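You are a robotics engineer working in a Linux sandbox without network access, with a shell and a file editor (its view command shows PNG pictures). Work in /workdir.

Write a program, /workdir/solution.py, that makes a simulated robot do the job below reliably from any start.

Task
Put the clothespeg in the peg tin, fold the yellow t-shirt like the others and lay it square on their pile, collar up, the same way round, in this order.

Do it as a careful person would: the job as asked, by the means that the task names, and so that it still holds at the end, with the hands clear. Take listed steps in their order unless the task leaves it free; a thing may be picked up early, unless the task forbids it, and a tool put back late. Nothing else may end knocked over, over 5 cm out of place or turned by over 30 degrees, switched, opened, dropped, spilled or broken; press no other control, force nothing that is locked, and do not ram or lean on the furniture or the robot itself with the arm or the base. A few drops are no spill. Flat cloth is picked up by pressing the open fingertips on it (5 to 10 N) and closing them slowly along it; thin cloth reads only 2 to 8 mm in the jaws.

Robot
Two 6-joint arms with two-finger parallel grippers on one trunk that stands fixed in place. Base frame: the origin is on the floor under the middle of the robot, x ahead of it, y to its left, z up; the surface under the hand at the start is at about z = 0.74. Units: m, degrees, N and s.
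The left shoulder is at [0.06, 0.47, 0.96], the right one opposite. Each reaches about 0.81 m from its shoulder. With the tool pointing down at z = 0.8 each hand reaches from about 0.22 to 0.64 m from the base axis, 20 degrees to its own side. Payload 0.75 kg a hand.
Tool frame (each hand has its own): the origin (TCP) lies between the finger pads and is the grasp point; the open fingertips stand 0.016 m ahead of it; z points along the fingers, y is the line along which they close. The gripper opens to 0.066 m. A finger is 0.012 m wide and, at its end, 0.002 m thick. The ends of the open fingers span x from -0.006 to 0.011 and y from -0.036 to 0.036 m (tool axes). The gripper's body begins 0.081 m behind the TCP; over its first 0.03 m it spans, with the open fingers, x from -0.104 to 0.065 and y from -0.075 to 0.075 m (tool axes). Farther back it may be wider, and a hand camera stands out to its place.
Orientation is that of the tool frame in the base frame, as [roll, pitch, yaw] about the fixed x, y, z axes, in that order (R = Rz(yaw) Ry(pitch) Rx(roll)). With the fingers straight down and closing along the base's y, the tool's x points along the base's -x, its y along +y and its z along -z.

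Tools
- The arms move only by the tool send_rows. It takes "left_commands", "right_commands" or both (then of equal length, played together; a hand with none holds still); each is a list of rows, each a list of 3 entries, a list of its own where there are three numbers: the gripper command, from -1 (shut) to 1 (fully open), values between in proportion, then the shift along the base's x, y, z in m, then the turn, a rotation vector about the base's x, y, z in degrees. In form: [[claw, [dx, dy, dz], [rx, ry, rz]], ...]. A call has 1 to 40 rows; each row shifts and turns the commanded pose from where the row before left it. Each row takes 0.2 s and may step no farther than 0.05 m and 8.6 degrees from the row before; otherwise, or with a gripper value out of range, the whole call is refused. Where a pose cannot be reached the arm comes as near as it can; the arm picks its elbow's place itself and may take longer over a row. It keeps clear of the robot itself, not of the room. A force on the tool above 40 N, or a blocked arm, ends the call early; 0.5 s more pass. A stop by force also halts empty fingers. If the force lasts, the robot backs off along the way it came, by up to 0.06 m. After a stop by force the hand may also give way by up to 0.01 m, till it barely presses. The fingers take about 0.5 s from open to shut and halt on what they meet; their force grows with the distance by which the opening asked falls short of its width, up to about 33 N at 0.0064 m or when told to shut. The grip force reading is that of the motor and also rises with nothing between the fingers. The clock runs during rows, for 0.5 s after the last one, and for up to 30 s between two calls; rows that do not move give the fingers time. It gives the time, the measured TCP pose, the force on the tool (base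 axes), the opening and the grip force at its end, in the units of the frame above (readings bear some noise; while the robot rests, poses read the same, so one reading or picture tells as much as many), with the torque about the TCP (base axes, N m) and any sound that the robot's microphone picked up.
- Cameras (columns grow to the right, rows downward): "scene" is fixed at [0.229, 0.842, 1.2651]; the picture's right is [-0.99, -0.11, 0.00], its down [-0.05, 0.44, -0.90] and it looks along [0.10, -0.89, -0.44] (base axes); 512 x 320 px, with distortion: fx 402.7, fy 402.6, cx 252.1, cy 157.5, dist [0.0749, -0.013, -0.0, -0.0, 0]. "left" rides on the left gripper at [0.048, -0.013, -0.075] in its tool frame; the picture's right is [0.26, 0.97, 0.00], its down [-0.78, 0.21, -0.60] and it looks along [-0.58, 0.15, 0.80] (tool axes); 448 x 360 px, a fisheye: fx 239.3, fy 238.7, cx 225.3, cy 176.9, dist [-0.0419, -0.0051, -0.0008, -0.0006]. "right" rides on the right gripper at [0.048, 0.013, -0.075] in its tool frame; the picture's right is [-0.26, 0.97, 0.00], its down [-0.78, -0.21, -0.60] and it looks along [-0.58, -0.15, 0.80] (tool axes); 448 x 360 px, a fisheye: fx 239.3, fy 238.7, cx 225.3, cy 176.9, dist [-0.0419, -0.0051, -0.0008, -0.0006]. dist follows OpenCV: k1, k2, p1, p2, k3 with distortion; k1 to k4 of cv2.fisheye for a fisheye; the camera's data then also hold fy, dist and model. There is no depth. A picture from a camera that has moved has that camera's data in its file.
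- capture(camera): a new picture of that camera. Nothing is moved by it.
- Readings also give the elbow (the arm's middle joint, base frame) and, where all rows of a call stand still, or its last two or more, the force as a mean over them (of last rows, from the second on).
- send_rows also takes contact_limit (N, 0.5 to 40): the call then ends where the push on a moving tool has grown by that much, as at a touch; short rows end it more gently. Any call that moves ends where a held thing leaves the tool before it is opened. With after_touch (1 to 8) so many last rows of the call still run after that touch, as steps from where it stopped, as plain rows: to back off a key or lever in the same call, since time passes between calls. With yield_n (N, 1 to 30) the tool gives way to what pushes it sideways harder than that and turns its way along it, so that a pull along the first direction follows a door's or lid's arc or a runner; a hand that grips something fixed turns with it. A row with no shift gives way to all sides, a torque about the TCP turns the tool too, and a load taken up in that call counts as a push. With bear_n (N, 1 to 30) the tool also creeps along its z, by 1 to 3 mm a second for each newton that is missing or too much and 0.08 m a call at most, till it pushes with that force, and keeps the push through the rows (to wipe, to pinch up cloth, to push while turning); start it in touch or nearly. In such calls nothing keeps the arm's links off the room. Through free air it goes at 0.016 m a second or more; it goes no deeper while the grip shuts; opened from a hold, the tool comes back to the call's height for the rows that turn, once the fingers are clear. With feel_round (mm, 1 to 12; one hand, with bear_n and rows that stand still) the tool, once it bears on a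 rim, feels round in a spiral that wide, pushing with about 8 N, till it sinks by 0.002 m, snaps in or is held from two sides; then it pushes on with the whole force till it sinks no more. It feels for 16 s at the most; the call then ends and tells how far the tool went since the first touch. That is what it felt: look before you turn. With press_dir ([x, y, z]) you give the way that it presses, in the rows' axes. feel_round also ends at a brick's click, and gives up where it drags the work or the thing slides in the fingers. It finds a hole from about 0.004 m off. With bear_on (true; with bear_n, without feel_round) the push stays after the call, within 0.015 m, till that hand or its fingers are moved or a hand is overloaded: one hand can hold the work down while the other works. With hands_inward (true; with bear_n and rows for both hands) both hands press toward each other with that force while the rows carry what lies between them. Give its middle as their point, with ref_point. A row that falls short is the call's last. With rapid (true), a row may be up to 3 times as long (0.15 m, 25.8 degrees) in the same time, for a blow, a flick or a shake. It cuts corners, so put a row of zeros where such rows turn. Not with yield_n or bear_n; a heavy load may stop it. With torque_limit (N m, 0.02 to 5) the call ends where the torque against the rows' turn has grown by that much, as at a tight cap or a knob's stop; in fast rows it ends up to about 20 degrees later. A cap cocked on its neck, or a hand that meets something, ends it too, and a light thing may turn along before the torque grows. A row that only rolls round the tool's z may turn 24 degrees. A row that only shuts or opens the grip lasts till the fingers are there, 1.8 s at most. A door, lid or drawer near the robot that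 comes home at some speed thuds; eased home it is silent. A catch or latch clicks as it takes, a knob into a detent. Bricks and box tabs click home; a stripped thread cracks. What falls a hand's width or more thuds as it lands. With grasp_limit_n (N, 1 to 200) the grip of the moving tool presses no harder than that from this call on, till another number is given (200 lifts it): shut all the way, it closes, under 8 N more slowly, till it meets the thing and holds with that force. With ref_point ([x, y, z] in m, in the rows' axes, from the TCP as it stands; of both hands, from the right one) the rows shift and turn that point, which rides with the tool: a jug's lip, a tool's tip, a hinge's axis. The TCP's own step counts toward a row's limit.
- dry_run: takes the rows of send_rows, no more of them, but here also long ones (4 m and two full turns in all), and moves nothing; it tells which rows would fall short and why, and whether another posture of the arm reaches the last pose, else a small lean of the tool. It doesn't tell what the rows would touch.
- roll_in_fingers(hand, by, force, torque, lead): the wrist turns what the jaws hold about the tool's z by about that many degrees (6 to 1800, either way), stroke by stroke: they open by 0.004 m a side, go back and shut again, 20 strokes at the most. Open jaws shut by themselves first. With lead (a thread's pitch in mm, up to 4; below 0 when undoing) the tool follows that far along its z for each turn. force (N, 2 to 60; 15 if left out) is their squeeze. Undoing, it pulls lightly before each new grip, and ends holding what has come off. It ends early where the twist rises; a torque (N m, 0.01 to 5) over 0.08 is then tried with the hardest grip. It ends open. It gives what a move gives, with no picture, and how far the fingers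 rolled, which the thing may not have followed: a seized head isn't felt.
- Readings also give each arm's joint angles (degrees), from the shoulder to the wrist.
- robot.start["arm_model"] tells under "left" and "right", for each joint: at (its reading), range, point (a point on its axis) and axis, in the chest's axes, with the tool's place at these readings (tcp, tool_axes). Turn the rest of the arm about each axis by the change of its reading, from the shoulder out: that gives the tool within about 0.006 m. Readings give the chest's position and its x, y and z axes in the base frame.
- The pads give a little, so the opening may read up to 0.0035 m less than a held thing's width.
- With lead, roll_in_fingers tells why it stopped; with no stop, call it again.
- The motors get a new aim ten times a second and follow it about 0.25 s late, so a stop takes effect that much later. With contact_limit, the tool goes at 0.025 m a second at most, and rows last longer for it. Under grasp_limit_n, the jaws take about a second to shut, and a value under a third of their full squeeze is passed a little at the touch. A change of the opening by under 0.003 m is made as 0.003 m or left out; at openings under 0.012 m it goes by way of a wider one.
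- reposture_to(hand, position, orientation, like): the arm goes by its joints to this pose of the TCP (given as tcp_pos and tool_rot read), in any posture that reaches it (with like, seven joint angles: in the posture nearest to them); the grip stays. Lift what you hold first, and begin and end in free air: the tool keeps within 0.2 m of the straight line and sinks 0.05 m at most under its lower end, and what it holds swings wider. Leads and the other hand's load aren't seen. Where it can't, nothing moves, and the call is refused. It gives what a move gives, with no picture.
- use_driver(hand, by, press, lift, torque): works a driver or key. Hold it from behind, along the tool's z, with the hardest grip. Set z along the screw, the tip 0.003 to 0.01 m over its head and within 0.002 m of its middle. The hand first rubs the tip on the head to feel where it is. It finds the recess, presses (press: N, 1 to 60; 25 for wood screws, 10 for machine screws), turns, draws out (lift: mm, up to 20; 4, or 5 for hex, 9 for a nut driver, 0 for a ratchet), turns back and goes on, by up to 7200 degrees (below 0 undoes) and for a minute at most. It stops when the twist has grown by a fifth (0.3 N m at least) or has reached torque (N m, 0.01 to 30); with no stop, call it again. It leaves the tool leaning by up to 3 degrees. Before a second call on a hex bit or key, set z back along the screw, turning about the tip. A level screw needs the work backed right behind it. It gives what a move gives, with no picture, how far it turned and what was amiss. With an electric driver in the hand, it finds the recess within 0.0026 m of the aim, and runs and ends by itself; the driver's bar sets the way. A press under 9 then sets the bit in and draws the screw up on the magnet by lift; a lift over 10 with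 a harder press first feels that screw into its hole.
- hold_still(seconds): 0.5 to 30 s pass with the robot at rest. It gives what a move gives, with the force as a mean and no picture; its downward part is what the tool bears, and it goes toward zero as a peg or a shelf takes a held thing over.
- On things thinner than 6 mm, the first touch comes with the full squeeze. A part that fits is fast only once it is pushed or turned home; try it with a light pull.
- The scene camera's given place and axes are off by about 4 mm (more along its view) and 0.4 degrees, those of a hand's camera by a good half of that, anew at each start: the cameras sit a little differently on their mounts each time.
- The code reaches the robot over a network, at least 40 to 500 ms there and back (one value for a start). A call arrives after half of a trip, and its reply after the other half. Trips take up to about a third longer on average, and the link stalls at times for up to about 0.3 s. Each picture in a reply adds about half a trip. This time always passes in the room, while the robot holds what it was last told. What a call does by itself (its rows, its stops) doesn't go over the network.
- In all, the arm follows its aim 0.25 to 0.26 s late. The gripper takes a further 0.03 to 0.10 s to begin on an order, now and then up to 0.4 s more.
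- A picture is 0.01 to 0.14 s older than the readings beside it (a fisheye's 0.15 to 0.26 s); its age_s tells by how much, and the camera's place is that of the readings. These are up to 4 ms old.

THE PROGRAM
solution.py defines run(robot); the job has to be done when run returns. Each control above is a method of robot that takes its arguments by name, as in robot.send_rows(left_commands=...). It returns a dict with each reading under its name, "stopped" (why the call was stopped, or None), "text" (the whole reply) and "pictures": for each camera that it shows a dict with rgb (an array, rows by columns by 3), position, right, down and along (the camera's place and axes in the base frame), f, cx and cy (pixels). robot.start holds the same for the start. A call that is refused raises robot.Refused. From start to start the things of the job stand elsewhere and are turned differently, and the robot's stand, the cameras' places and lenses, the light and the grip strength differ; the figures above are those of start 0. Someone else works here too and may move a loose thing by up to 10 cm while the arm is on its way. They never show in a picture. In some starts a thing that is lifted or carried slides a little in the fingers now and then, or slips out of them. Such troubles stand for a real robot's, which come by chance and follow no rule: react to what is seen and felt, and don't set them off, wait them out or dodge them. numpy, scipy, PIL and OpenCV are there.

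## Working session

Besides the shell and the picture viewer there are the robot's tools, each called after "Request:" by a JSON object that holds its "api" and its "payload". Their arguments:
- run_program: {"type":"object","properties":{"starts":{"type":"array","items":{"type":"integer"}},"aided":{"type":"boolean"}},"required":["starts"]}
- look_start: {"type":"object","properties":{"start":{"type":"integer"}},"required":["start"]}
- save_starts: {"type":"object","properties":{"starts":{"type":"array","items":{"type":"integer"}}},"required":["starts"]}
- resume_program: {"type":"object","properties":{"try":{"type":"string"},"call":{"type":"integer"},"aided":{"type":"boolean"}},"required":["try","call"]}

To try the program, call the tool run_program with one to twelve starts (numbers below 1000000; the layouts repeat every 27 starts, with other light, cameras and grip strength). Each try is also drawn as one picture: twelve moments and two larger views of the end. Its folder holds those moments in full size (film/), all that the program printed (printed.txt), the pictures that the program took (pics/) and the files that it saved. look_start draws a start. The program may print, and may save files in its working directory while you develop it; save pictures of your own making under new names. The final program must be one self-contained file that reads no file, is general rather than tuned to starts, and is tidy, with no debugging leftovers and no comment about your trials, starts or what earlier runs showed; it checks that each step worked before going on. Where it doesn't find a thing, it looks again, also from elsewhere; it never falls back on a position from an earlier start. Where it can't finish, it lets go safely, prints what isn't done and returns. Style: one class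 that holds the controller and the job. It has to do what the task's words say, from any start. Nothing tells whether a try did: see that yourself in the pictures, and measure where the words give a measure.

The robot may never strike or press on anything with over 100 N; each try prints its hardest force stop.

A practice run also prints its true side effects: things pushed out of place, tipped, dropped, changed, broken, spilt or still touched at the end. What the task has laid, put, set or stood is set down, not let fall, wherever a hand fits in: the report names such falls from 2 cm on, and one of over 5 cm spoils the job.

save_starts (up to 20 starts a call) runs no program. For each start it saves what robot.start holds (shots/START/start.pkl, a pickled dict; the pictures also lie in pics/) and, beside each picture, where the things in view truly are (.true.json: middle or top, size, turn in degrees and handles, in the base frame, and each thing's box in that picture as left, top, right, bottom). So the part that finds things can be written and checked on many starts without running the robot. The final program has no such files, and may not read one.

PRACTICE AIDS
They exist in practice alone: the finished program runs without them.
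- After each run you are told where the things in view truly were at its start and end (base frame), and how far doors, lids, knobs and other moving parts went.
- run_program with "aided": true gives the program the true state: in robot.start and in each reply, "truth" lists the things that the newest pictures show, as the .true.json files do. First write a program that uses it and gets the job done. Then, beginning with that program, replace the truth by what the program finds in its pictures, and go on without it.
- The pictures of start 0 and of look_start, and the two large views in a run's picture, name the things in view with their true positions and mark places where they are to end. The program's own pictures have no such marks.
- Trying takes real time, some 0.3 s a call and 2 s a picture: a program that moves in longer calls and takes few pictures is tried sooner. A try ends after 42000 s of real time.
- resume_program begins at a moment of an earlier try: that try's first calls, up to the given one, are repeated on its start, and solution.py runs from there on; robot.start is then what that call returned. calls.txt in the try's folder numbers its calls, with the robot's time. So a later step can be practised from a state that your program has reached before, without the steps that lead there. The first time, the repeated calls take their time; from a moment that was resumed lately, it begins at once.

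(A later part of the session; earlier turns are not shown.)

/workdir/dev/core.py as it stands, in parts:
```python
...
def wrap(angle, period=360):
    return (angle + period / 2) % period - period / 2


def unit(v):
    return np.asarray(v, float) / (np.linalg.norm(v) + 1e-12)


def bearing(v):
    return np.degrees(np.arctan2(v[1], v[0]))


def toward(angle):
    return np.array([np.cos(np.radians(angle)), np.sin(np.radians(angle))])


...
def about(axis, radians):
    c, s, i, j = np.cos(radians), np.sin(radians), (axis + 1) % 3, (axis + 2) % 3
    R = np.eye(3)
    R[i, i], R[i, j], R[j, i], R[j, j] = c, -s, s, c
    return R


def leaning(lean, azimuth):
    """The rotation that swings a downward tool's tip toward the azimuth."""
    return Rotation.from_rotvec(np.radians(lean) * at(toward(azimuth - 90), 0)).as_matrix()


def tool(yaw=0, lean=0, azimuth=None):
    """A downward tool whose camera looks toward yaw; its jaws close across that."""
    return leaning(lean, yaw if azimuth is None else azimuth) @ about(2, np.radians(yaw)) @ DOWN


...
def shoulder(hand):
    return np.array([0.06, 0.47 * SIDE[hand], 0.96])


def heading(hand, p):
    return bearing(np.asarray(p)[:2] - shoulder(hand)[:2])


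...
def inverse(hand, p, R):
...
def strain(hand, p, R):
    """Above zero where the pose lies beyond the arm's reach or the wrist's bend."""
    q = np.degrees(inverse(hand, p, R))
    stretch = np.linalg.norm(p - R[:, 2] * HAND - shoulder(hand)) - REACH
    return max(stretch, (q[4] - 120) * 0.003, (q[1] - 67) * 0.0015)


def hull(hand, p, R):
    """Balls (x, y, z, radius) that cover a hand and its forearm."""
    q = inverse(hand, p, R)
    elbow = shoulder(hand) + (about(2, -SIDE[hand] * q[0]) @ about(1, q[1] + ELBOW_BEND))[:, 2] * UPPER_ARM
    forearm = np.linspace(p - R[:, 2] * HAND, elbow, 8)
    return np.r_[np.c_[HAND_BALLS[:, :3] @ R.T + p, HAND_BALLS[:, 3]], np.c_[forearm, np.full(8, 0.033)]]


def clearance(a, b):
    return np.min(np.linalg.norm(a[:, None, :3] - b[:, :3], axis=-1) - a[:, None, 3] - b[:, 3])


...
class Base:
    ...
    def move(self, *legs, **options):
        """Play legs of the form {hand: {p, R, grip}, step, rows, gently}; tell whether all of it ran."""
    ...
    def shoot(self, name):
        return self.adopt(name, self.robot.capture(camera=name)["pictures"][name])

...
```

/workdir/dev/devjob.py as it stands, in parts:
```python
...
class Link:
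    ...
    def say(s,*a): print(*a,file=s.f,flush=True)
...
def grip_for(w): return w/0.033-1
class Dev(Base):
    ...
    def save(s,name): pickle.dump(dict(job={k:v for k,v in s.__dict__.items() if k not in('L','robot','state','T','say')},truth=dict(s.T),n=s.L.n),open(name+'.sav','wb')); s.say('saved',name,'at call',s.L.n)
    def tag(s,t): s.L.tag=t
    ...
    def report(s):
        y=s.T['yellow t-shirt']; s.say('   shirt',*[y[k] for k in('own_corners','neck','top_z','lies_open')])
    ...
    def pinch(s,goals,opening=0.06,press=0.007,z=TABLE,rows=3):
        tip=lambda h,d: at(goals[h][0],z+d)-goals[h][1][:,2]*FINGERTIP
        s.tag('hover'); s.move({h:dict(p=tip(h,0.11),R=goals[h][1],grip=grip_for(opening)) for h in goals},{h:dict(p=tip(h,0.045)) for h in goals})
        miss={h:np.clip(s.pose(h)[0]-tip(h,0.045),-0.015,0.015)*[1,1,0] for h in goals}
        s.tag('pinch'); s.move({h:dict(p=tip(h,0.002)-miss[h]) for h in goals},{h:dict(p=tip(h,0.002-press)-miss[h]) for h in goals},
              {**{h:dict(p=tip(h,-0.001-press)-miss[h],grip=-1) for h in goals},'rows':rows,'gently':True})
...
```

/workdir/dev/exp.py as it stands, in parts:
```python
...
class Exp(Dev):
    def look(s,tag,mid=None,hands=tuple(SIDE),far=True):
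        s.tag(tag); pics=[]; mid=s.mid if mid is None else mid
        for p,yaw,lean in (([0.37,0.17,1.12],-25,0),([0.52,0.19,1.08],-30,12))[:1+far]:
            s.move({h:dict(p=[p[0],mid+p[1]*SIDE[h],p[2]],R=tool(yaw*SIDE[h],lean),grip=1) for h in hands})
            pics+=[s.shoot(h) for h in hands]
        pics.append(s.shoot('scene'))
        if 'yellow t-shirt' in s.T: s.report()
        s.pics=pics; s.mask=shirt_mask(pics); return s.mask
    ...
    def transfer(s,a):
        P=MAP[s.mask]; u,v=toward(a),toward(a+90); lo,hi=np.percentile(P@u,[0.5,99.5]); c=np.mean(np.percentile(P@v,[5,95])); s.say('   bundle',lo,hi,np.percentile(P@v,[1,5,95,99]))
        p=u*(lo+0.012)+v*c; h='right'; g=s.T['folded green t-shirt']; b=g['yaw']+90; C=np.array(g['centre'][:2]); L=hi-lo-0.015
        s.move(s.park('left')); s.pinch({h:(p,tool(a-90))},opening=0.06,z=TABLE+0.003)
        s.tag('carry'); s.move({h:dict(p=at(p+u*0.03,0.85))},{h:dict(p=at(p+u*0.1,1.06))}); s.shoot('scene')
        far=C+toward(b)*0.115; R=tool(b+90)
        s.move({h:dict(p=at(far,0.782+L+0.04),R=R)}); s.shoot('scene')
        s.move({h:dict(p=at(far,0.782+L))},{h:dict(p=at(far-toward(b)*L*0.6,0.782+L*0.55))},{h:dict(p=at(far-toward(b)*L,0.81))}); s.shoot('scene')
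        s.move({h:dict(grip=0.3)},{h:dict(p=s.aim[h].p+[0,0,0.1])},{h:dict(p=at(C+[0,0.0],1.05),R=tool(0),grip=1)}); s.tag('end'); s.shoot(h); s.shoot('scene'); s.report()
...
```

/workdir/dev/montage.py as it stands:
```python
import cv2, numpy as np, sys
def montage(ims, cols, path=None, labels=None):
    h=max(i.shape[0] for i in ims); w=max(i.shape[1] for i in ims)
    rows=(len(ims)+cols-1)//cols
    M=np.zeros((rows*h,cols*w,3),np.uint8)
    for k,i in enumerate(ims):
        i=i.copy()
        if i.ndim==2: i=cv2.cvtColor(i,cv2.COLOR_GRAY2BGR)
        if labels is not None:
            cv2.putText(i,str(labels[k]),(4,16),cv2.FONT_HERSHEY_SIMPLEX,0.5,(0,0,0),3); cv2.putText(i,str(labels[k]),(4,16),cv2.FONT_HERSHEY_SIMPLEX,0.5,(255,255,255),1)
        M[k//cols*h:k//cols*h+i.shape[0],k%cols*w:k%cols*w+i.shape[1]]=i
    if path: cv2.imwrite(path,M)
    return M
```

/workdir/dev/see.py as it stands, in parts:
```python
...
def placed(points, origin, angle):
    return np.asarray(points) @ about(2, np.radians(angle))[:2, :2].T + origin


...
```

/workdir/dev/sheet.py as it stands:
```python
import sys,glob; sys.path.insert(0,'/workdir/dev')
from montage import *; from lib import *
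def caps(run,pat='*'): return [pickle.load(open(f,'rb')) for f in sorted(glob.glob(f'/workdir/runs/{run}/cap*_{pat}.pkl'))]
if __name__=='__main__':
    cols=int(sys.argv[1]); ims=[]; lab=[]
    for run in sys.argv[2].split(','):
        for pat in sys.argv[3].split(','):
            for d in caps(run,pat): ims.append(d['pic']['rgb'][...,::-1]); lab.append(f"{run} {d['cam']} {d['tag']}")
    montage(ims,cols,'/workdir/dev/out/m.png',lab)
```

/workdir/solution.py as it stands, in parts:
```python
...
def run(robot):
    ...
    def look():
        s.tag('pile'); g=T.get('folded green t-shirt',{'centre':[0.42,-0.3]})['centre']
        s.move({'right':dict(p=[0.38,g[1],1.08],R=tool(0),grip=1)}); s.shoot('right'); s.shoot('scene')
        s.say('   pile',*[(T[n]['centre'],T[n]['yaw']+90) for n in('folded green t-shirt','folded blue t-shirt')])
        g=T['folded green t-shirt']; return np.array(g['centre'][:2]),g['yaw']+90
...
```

View /workdir/dev/out/m.png

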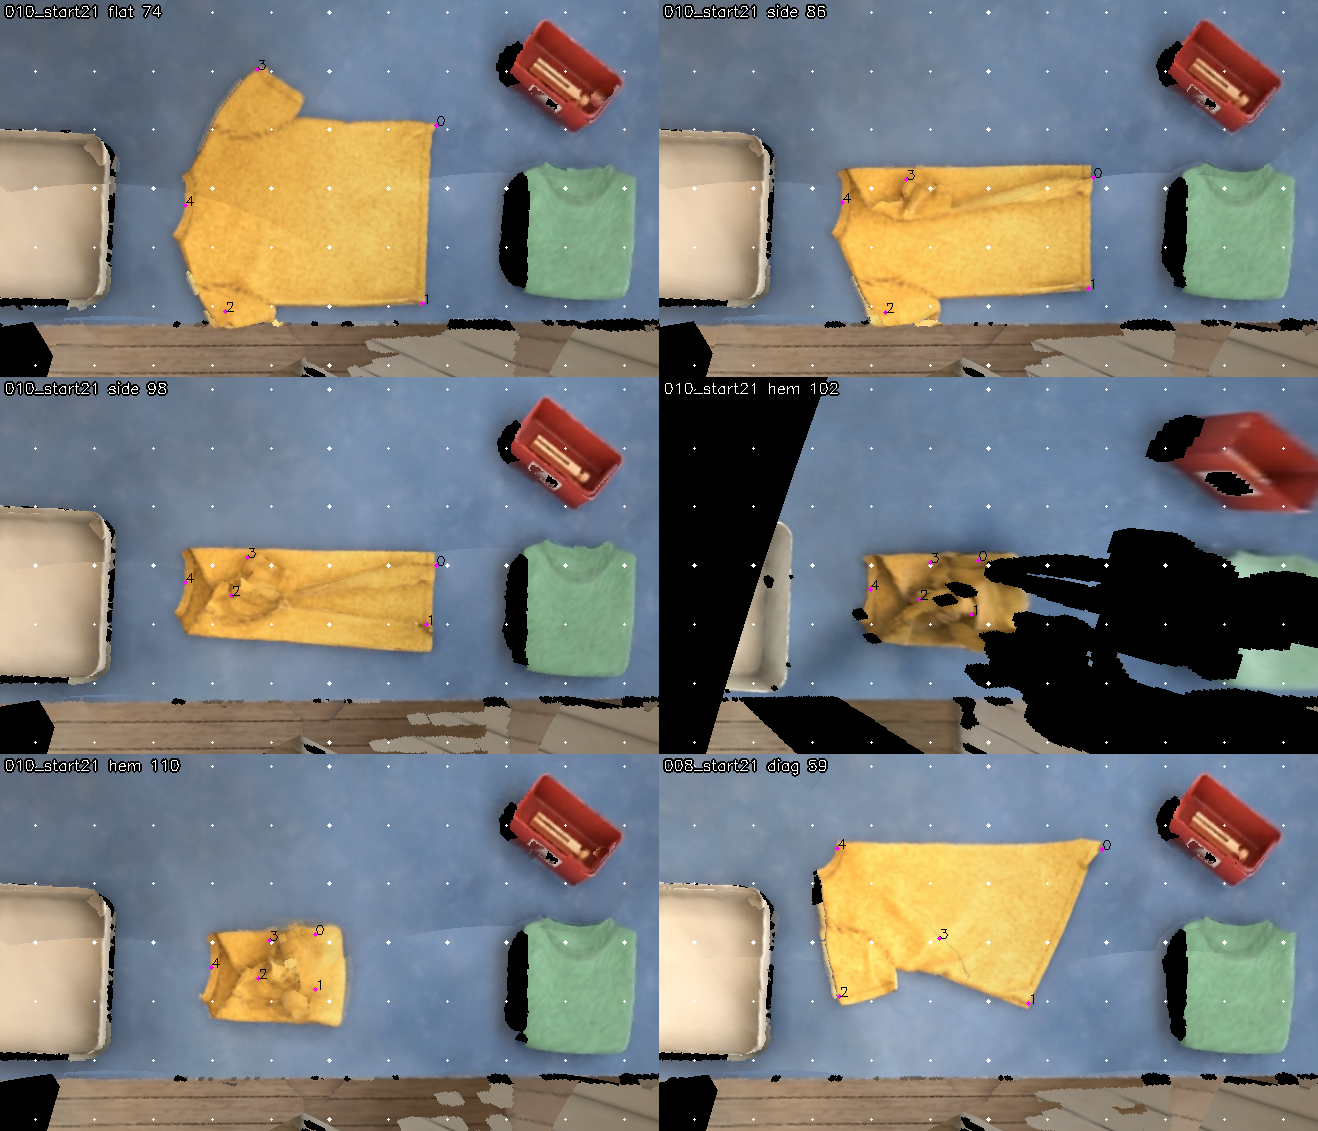

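```bash
cd /workdir; cat > dev/exp2.py <<'EOF'
from exp import *
def hinge(v): return np.maximum(v,0)
def stance(tips,yaws,give=(20,25,6),seed=None):
    """Tool orientations near the wished ones that are in reach and keep the hands clear of each other and of the stand."""
    hands=list(tips)
    def poses(x):
        out={}
        for h,(twist,along,across) in zip(hands,x.reshape(-1,3)):
            yaw=yaws[h]; R=leaning(across,yaw+90)@tool(yaw+twist,along,yaw); out[h]=(np.asarray(tips[h])-R[:,2]*FINGERTIP,R)
        return out
    def faults(x):
        P=poses(x); B={h:hull(h,*P[h]) for h in hands}; f=[]
        for h in hands:
            b=B[h]; q=np.degrees(inverse(h,*P[h]))
            f+=[strain(h,*P[h])+0.004,(22-q[4])*0.001,(abs(q[5])-168)*0.001,
                0.015-np.min(np.hypot(hinge(b[:,0]-0.2),hinge(b[:,2]-0.83))-b[:,3]),TABLE+0.012-np.min((b[:,2]-b[:,3])[:11])]
        if len(hands)==2: f.append(0.018-clearance(*B.values()))
        return hinge(np.array(f))
    w=np.tile(give,len(hands)); x0=np.zeros(3*len(hands))+0.5 if seed is None else seed
    r=least_squares(lambda x:np.r_[x/w,faults(x)/0.0012],x0,x_scale=10,diff_step=None,max_nfev=40)
    return {h:dict(p=p,R=R) for h,(p,R) in poses(r.x).items()},r.x,faults(r.x).max()
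def near_yaw(h,p,closing): az=heading(h,p); return az+wrap(closing-90-az,180)
class Exp2(Exp):
    def tips(s,h): return s.aim[h].p+s.aim[h].R[:,2]*FINGERTIP
    def grab(s,pts,yaws,opening=0.045,press=0.007,z=TABLE,give=(20,25,5)):
        st,x,f=stance({h:at(pts[h],z) for h in pts},yaws,give); s.say('   stance',x.round().tolist(),round(f,4)); s.seed=x
        s.pinch({h:(pts[h],st[h]['R']) for h in pts},opening=opening,press=press,z=z)
    def path(s,*way,give=(25,25,20),**kw):
        legs=[]
        for tips,yaws in way:
            st,s.seed,f=stance(tips,yaws,give,s.seed); legs.append({**st,**kw})
            if f>0.002: s.say('   stance fault',round(f,4),s.seed.round().tolist(),tips)
        return s.move(*legs)
    def flip(s,o,a,hem_y=-0.09,xc=0.53,sleeve=(0.33,0.205),line=0.095,opening=0.04):
        k=1 if toward(a+90)[0]<0 else -1
        P=dict(left=np.array(sleeve),right=np.array([0.02,0.143])); pts={h:placed(P[h]*[1,k],o,a) for h in SIDE}
        s.grab(pts,{h:near_yaw(h,pts[h],a+90) for h in SIDE},opening)
        hold={h:P[h][1]-opening/2+0.005 for h in SIDE}; y={h:hem_y+P[h][0] for h in SIDE}; yaws={'left':-90,'right':90}
        def hang(x,drop,spread=0): return {h:np.array([x,y[h]+spread*SIDE[h],TABLE+0.25+hold[h]+drop]) for h in SIDE},yaws
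        s.tag('lift'); s.seed=None
        s.move({h:dict(p=at(s.aim[h].p,0.85)) for h in SIDE})
        s.path(hang(0.40,0.05,-0.005),hang(xc-0.25,0.03,0.008)); s.shoot('scene'); s.report()
        s.tag('lay')
        def flat(d,up): return {h:np.array([xc+d[h],y[h]+0.005*SIDE[h],TABLE+up[h]]) for h in SIDE},yaws
        trav={h:2*(hold[h]-line) for h in SIDE}
        s.path(hang(xc-0.25,0.0,0.008),hang(xc-0.1,-0.14,0.008),hang(xc+0.06,-0.29,0.008),flat({h:hold[h]-0.003 for h in SIDE},{h:0.02 for h in SIDE})); s.shoot('scene'); s.report()
        s.tag('back')
        s.path(*[flat({h:hold[h]-trav[h]*t for h in SIDE},{h:0.016+u*trav[h] for h in SIDE}) for t,u in((0.2,0.27),(0.5,0.38),(0.8,0.25),(1,0))])
        s.letgo()
    def letgo(s,w=0.03,up=0.08):
        s.move({h:dict(grip=grip_for(w)) for h in SIDE},{h:dict(p=s.aim[h].p+[0,0,up]) for h in SIDE})
    def profile(s,o,a):
        Q=(MAP[s.mask]-o)@about(2,np.radians(a))[:2,:2]
        rows=[(u,Q[abs(Q[:,0]-u)<0.006,1]) for u in (0.02,0.1,0.19,0.28,0.34,0.38)]
        s.say('   profile',np.percentile(Q[:,0],[0.2,99.8]).round(3),[(u,round(v.min(),3),round(v.max(),3)) for u,v in rows if len(v)]); return Q
    def roll(s,o,a,width=0.187,opening=0.04,bite=0.018):
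        Q=s.profile(o,a); U={'left':0.365,'right':0.025}
        edge={h:Q[abs(Q[:,0]-U[h])<0.008,1].min() for h in SIDE}
        pts={h:placed([U[h],edge[h]+bite-opening/2],o,a) for h in SIDE}
        s.grab(pts,{h:near_yaw(h,pts[h],a+90) for h in SIDE},opening)
        src={h:s.tips(h)[:2] for h in SIDE}; n=toward(a+90); yaws={'left':a-180,'right':a}
        trav={h:2*(width+edge[h]-np.mean(list(edge.values()))*1-bite*0.6) if 0 else 2*(width+np.mean(list(edge.values()))-edge[h]-bite*0.6) for h in SIDE}
        s.tag('roll')
        s.path(*[({h:at(src[h]+n*trav[h]*t+toward(a)*0.004*SIDE[h],TABLE+0.014+u*trav[h]) for h in SIDE},yaws) for t,u in((0.04,0.08),(0.22,0.3),(0.5,0.42),(0.78,0.28),(1,0))])
        s.shoot('scene'); s.letgo()
    def pile(s):
        s.tag('pile'); g=s.T.get('folded green t-shirt',{'centre':[0.42,-0.3]})['centre']
        s.move({'right':dict(p=[0.38,g[1],1.08],R=tool(0),grip=1)}); s.shoot('right'); s.shoot('scene')
        s.say('   pile',*[(s.T[n]['centre'],s.T[n]['yaw']+90) for n in('folded green t-shirt','folded blue t-shirt')])
        g=s.T['folded green t-shirt']; return np.array(g['centre'][:2]),g['yaw']+90
    def push(s,C,b,C2,b2,k):
        h='right'; d=unit(C2-C); n=toward(b+90*k); off=np.clip(-0.095*(d@toward(b))/max(d@n,0.5),-0.05,0.05)
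        def pose(t,back=0,z=0.764):
            c=C+(C2-C)*t; a=b+(b2-b)*t; return {h:dict(p=at(c-toward(a+90*k)*(0.103+back)+toward(a)*off,z),R=tool(a+90),grip=1)}
        s.tag('push'); s.move(pose(0,0.035,0.87),pose(0,0.035),*[{**pose(t),'step':0.02} for t in np.linspace(0,1,5)],pose(1,0.03),pose(1,0.03,0.9))
    def strip_frame(s):
        (cy,cx),(w,l),ang=cv2.minAreaRect(MAP[s.mask][:,::-1].astype(np.float32)); 
        P=MAP[s.mask]; v=np.linalg.svd(P-P.mean(0),full_matrices=False)[2][0]; a=90+wrap(bearing(v)-90,180)
        Q=P@about(2,np.radians(a))[:2,:2]; hi=np.percentile(Q[:,0],99.8); lo=np.percentile(Q[:,0],0.2)
        v=Q[abs(Q[:,0]-(hi-0.229))<0.02,1]; s.say('   strip',round(a),lo,hi,v.min(),v.max())
        return placed([hi-0.42,(v.min()+v.max())/2],0,a),a,v.max()-v.min()
    def carry(s,o,a,C,b,half=0.07,opening=0.06,press=0.009,length=0.226):
        M=placed([0.42-length,0],o,a); top=0.782
        def pair(c,a,z,sp=half): return {h:at(c+toward(a-90)*sp*SIDE[h],z) for h in SIDE},{h:a-90 for h in SIDE}
        pts,yaws=pair(M,a,0); s.grab({h:pts[h][:2] for h in SIDE},yaws,opening,press,z=TABLE+0.003)
        s.tag('raise'); hang=length-opening/2+0.005
        s.path(pair(M,a,0.80),pair(M,a,0.9,half+0.004),pair(M,a,top+hang+0.05,half+0.004)); s.shoot('scene'); s.report()
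        far=C+toward(b)*0.115; s.tag('turn')
        s.path(*[pair(M+(far-M)*t,a+(b+180-a)*t,top+hang+0.05,half+0.004) for t in (0.25,0.5,0.75,1)]); s.shoot('scene'); s.report()
        s.tag('down')
        s.path(*[pair(far-toward(b)*d,b+180,top+z,half+0.004) for d,z in((0,hang),(0.07,hang-0.055),(0.15,hang-0.135),(hang,0.025))],step=0.03); s.shoot('scene'); s.report()
        s.letgo(0.03,0.1)
        s.move({'left':dict(p=[0.33,0.3,1.05],R=tool(-20),grip=1)}); s.tag('end')
        for p in ([C[0]-0.05,C[1],1.06],[C[0]+0.03,C[1]-0.05,1.0]): s.move({'right':dict(p=p,R=tool(0),grip=1)}); s.shoot('right')
        s.shoot('scene'); s.report()
EOF
cat > dev/t.py <<'EOF'
import sys,time; sys.path.insert(0,'/workdir/dev')
from exp2 import *
t=time.time()
def pair(c,a,z,sp=0.07): return {h:at(np.array(c)+toward(a-90)*sp*SIDE[h],z) for h in SIDE},{h:a-90 for h in SIDE}
for xc in (0.35,0.37,0.39,0.41,0.43):
  for y0 in (0.06,0.1,0.14):
    st,x,f=stance(*pair((xc,y0),90,0.743),(20,25,5)); print(xc,y0,x.round(),round(f,4))
for C,b in (((0.40,-0.2),0),((0.40,-0.2),15),((0.40,-0.17),10),((0.42,-0.2),10)):
    x=None; far=np.array(C)+toward(b)*0.115; M=np.array([0.37,0.1]); print(C,b)
    for t_ in (0,0.25,0.5,0.75,1):
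        st,x,f=stance(*pair(M+(far-M)*t_,90+(b+90)*t_,1.03),(25,25,20),x); print('  ',x.round(),round(f,4))
    for d,z in((0,0.2),(0.07,0.145),(0.15,0.065),(0.2,0.025)):
        st,x,f=stance(*pair(far-toward(b)*d,b+180,0.782+z),(25,25,20),x); print('  ',d,x.round(),round(f,4))
for x_,z in ((0.28,1.2),(0.43,1.03),(0.59,0.88),(0.66,0.76)):
    st,x,f=stance({'left':np.array([x_+0.05*(z<0.8),0.24,z]),'right':np.array([x_,-0.07,max(z-0.06,0.76)])},{'left':-90,'right':90},(25,25,20)); print(x_,z,x.round(),round(f,4))
print(time.time()-t)
EOF
python3 dev/t.py
```

```text
0.35 0.06 [ 1.  4.  1.  1.  6. -0.] 0.0176
0.35 0.1 [1. 4. 2. 2. 7. 4.] 0.0188
0.35 0.14 [-1. -0. -4. -3.  2. 17.] 0.0102
0.37 0.06 [ 8.  4.  3. 14.  9. -3.] 0.0002
0.37 0.1 [ -6.  -3.  -1. -14.   9.   6.] 0.0002
0.37 0.14 [-0. -0. -0. -4.  8. 18.] 0.0007
0.39 0.06 [ 0. -4.  0.  0. 14. -0.] 0.0
0.39 0.1 [ 0.  0.  0. -0. 21.  5.] 0.0002
0.39 0.14 [ 0.  0.  0.  0. 23. 17.] 0.0007
0.41 0.06 [-0.  0. -0. -0. 15.  0.] 0.0
0.41 0.1 [-0.  0. -0.  0. 24.  6.] 0.0002
0.41 0.14 [ 0.  0.  0.  0. 24. 19.] 0.0009
0.43 0.06 [-0.  6. -0. -0. 15.  0.] 0.0
0.43 0.1 [ 0. -0. -0.  0. 26.  8.] 0.0003
0.43 0.14 [ 0.  1. -0.  0. 10. 15.] 0.0233
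(0.4, -0.2) 0
   [ 0.  3. -2.  0. 13. 22.] 0.0
   [ -0.   6. -17.  -2.   8.   3.] 0.0
   [  0.  -3. -30.  -0.   3.   0.] 0.0
   [  0. -22. -39.   0.  -0.   0.] 0.0
   [  0. -50. -43.   0.   0.   0.] 0.0001
   0 [  0. -48. -37.   0.   0.   0.] 0.0001
   0.07 [  0. -37. -18.   0.   0.   0.] 0.0
   0.15 [ -0. -24.  -9.  -1.   3.   1.] 0.0
   0.2 [ -1. -17.  -5.  -1.   8.   1.] 0.0
(0.4, -0.2) 15
   [ 0.  3. -2.  0. 13. 22.] 0.0
   [ -2.   5. -14.  -3.   8.   4.] 0.0
   [ -1.  -6. -24.  -1.   2.   1.] 0.0
   [  0. -27. -26.  -0.   0.   0.] 0.0
   [  0. -50. -13.   0.   1.  -2.] 0.0
   0 [  0. -45. -12.   0.   0.   0.] 0.0
   0.07 [  0. -34.  -7.   0.   0.   0.] 0.0
   0.15 [ -0. -25.  -4.  -0.   4.   0.] 0.0
   0.2 [ -4. -22.  -0.  -0.   6.   0.] 0.0
(0.4, -0.17) 10
   [ 0.  3. -2.  0. 13. 22.] 0.0
   [ -1.   6. -13.  -2.   8.   5.] 0.0
   [ -1.  -4. -24.  -2.   3.   2.] 0.0
   [  0. -23. -27.   0.   0.   0.] 0.0
   [  0. -46. -17.   0.   2.  -3.] 0.0
   0 [  0. -41. -15.   0.   0.   0.] 0.0
   0.07 [ -0. -29.  -8.  -0.   1.   0.] 0.0
   0.15 [ -1. -17.  -4.  -1.   8.   1.] 0.0
   0.2 [ -0. -13.  -2.  -0.  10.   0.] 0.0
(0.42, -0.2) 10
   [ 0.  3. -2.  0. 13. 22.] 0.0
   [  0.   6. -16.  -1.   8.   5.] 0.0
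   [  0.  -5. -28.  -0.   1.   0.] 0.0
   [  0. -26. -33.   0.   0.   0.] 0.0
   [  0. -57. -24.   0.   2.  -4.] 0.0001
   0 [  0. -51. -21.   0.   0.   0.] 0.0001
   0.07 [  0. -39. -11.   0.   0.   0.] 0.0
   0.15 [ -0. -27.  -6.  -0.   2.   0.] 0.0
   0.2 [ -0. -22.  -3.  -0.   5.   0.] 0.0
0.28 1.2 [ 0.  2.  1.  0.  5. -2.] 0.0
0.43 1.03 [-0. -0.  0. -0. -0.  0.] 0.0
0.59 0.88 [  0.   1.   1.   0.  16. -15.] 0.0
0.66 0.76 [  0.   9.  26.   0.  17. -25.] 0.0234
2.896867036819458
```

```bash
cd /workdir; python3 - <<'EOF'
import re
s=open('dev/exp2.py').read()
s=s.replace("""            f+=[strain(h,*P[h])+0.004,(22-q[4])*0.001,""","""            p,R=P[h]; f+=[np.linalg.norm(p-R[:,2]*HAND-shoulder(h))-REACH+0.003,(q[4]-118)*0.002,(q[1]-66)*0.0015,(22-q[4])*0.001,""")
s=s.replace("""    w=np.tile(give,len(hands)); x0=np.zeros(3*len(hands))+0.5 if seed is None else seed
    r=least_squares(lambda x:np.r_[x/w,faults(x)/0.0012],x0,x_scale=10,diff_step=None,max_nfev=40)
    return {h:dict(p=p,R=R) for h,(p,R) in poses(r.x).items()},r.x,faults(r.x).max()""",
"""    w=np.tile(give,len(hands)); x=np.zeros(3*len(hands)) if seed is None else seed
    for soft in (0.01,0.003,0.001):
        x=least_squares(lambda x:np.r_[(x-100)/w,faults(x-100)/soft],x+100,x_scale=10,diff_step=2e-3,max_nfev=15).x-100
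    return {h:dict(p=p,R=R) for h,(p,R) in poses(x).items()},x,faults(x).max()""")
s=s[:s.index("    def flip(")]+'''    def letgo(s,w=0.03,up=0.08):
        s.move({h:dict(grip=grip_for(w)) for h in SIDE},{h:dict(p=s.aim[h].p+[0,0,up]) for h in SIDE})
    def roles(s,a): return ('left','right',1) if np.sin(np.radians(a))>0 else ('right','left',-1)
    def flip(s,o,a,hem_y,xc=0.52,sleeve=(0.33,0.205),opening=0.04):
        k=1 if toward(a+90)[0]<0 else -1; top,hem,d=s.roles(a)
        P={top:np.array(sleeve),hem:np.array([0.02,0.14])}; pts={h:placed(P[h]*[1,k],o,a) for h in SIDE}
        s.grab(pts,{h:near_yaw(h,pts[h],a+90) for h in SIDE},opening)
        hold={h:P[h][1]-opening/2+0.008 for h in SIDE}; y={h:hem_y+d*P[h][0] for h in SIDE}; yaws={'left':-90,'right':90}
        def hang(x,drop,spread=0.008): return {h:np.array([x,y[h]+spread*SIDE[h],TABLE+0.25+hold[h]+drop]) for h in SIDE},yaws
        s.tag('lift'); s.seed=None; x0=xc-0.25
        s.move({h:dict(p=at(s.aim[h].p,0.85)) for h in SIDE})
        s.path(hang(0.40,0.06,-0.005),hang(x0,0.04)); s.shoot('scene'); s.report()
        s.tag('lay')
        s.path(hang(x0,0.0),hang(x0+0.15,-0.14),hang(x0+0.31,-0.29),({h:np.array([xc+hold[h]-0.008,y[h]+0.005*SIDE[h],TABLE+0.025]) for h in SIDE},yaws))
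        s.letgo(0.04)
    def profile(s,o,a):
        Q=(MAP[s.mask]-o)@about(2,np.radians(a))[:2,:2]
        rows=[(u,Q[abs(Q[:,0]-u)<0.006,1]) for u in (0.02,0.1,0.19,0.28,0.34,0.38)]
        s.say('   profile',np.percentile(Q[:,0],[0.2,99.8]).round(3),[(u,round(v.min(),3),round(v.max(),3)) for u,v in rows if len(v)]); return Q
    def strip(s,o,a,hem_y,near=0.31,opening=0.05,over=0.02):
        k=1 if toward(a+90)[0]<0 else -1; top,hem,d=s.roles(a)
        U={top:0.383,hem:0.02}; pts={h:placed([U[h],0.093*k],o,a) for h in SIDE}
        s.grab(pts,{h:near_yaw(h,pts[h],a+90) for h in SIDE},opening,press=0.008)
        y={h:hem_y+d*U[h] for h in SIDE}; yaws={'left':-90,'right':90}; far=near+0.186
        def line(x,z,spread=0.007): return {h:np.array([x,y[h]+spread*SIDE[h],TABLE+z]) for h in SIDE},yaws
        s.tag('lift'); s.seed=None
        s.move({h:dict(p=at(s.aim[h].p,0.85)) for h in SIDE})
        s.path(line(far-0.14,0.39,0.002),line(far-0.157,0.36)); s.shoot('scene'); s.report()
        s.tag('drape'); s.path(line(far-0.15,0.32),line(far+over,0.16),step=0.035); s.shoot('scene'); s.report()
        s.path(line(far-0.08,0.105),line(far-0.158,0.016),step=0.035); s.shoot('scene')
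        s.letgo(0.03)
'''+s[s.index("    def pile("):]
open('dev/exp2.py','w').write(s)
EOF
python3 dev/t.py | head -15;  python3 dev/t.py | tail -5
cat > solution.py <<'EOF'
import sys; sys.path.insert(0,'/workdir/dev')
from exp2 import *
def run(robot):
    s=Exp2(robot,'/workdir/runs/008_start21/diag.sav'); s.mid=0.03
    o,a=np.array([0.518,-0.125]),69
    s.flip(o,a,-0.17); s.look('flat'); s.save('flat'); o,a,iou,_=s.fit()
    s.strip(o,a,-0.19); s.look('strip'); s.save('strip'); o,a,w=s.strip_frame(); s.profile(o,a)
EOF
```

```text
0.35 0.06 [ 0.  4.  0.  1.  7. -0.] 0.0185
0.35 0.1 [ -6.  -9.  -8. -15.  -1.   8.] 0.0017
0.35 0.14 [  0.  -0.  -0. -31.   1.  17.] 0.0004
0.37 0.06 [ -5. -13.  -1. -10.   9.   1.] 0.0
0.37 0.1 [ -2. -15.  -0.  -4.   8.   5.] 0.0002
0.37 0.14 [-1. -0. -0. -6.  8. 16.] 0.0004
0.39 0.06 [ 0. -3.  0.  0. 14.  0.] 0.0001
0.39 0.1 [ 0.  0.  0.  0. 20.  4.] 0.0001
0.39 0.14 [ 0.  0.  0.  0. 23. 15.] 0.0004
0.41 0.06 [ 0. -1. -0.  0. 14.  0.] 0.0001
0.41 0.1 [ 0.  0.  0.  0. 24.  5.] 0.0002
0.41 0.14 [ 0.  0.  0.  0. 25. 17.] 0.0005
0.43 0.06 [-0.  4. -0. -0. 15.  0.] 0.0
0.43 0.1 [ 0.  0.  0.  0. 27.  7.] 0.0002
0.43 0.14 [ 0.  0.  0.  0. 26. 20.] 0.0006
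0.28 1.2 [ 0.  2.  2.  0.  4. -2.] 0.0
0.43 1.03 [0. 0. 0. 0. 0. 0.] 0.0
0.59 0.88 [  0.   1.   0.   0.  15. -15.] 0.0
0.66 0.76 [  0.  12.  26.   0.  23. -35.] 0.0001
3.167444944381714
```

Request:
{"api": "resume_program", "payload": {"try": "008_start21", "call": 59, "aided": true}}

```text
start 21: the program ran to its end; ended at 172 s after 33 calls; force stops 0; side effects: none; picture: runs/012_start21/film.png
truly, at the start (base frame, m): clothespeg middle [0.498, 0.077, 0.748], turned 50.0 degrees; wash tin top [0.675, -0.385, 0.744], turned -129.0 degrees; yellow t-shirt middle [0.453, 0.358, 0.777], its own corners (two of the hem, then the upper outer ends) [[0.438, 0.338, 0.745], [0.445, 0.389, 0.746], [0.416, 0.441, 0.745], [0.505, 0.313, 0.745]], the middle of its top edge [0.449, 0.384, 0.813], 18% lying open; washing tray middle [0.449, 0.366, 0.76], turned -89.0 degrees; folded green t-shirt middle [0.424, -0.405, 0.771], turned -94.0 degrees; folded blue t-shirt middle [0.434, -0.417, 0.75], turned -96.0 degrees
truly, at the end (base frame, m): clothespeg middle [0.672, -0.39, 0.752], turned -129.0 degrees; wash tin top [0.675, -0.385, 0.744], turned -129.0 degrees; yellow t-shirt middle [0.406, 0.027, 0.749], its own corners (two of the hem, then the upper outer ends) [[0.374, -0.205, 0.742], [0.422, -0.195, 0.742], [0.36, 0.114, 0.747], [0.456, 0.141, 0.746]], the middle of its top edge [0.429, 0.226, 0.742], 47% lying open; folded green t-shirt middle [0.424, -0.405, 0.771], turned -94.0 degrees; peg tin middle [0.675, -0.385, 0.762], turned -129.0 degrees; folded blue t-shirt middle [0.434, -0.417, 0.75], turned -96.0 degrees; washing tray middle [0.451, 0.486, 0.76], turned -92.0 degrees
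```

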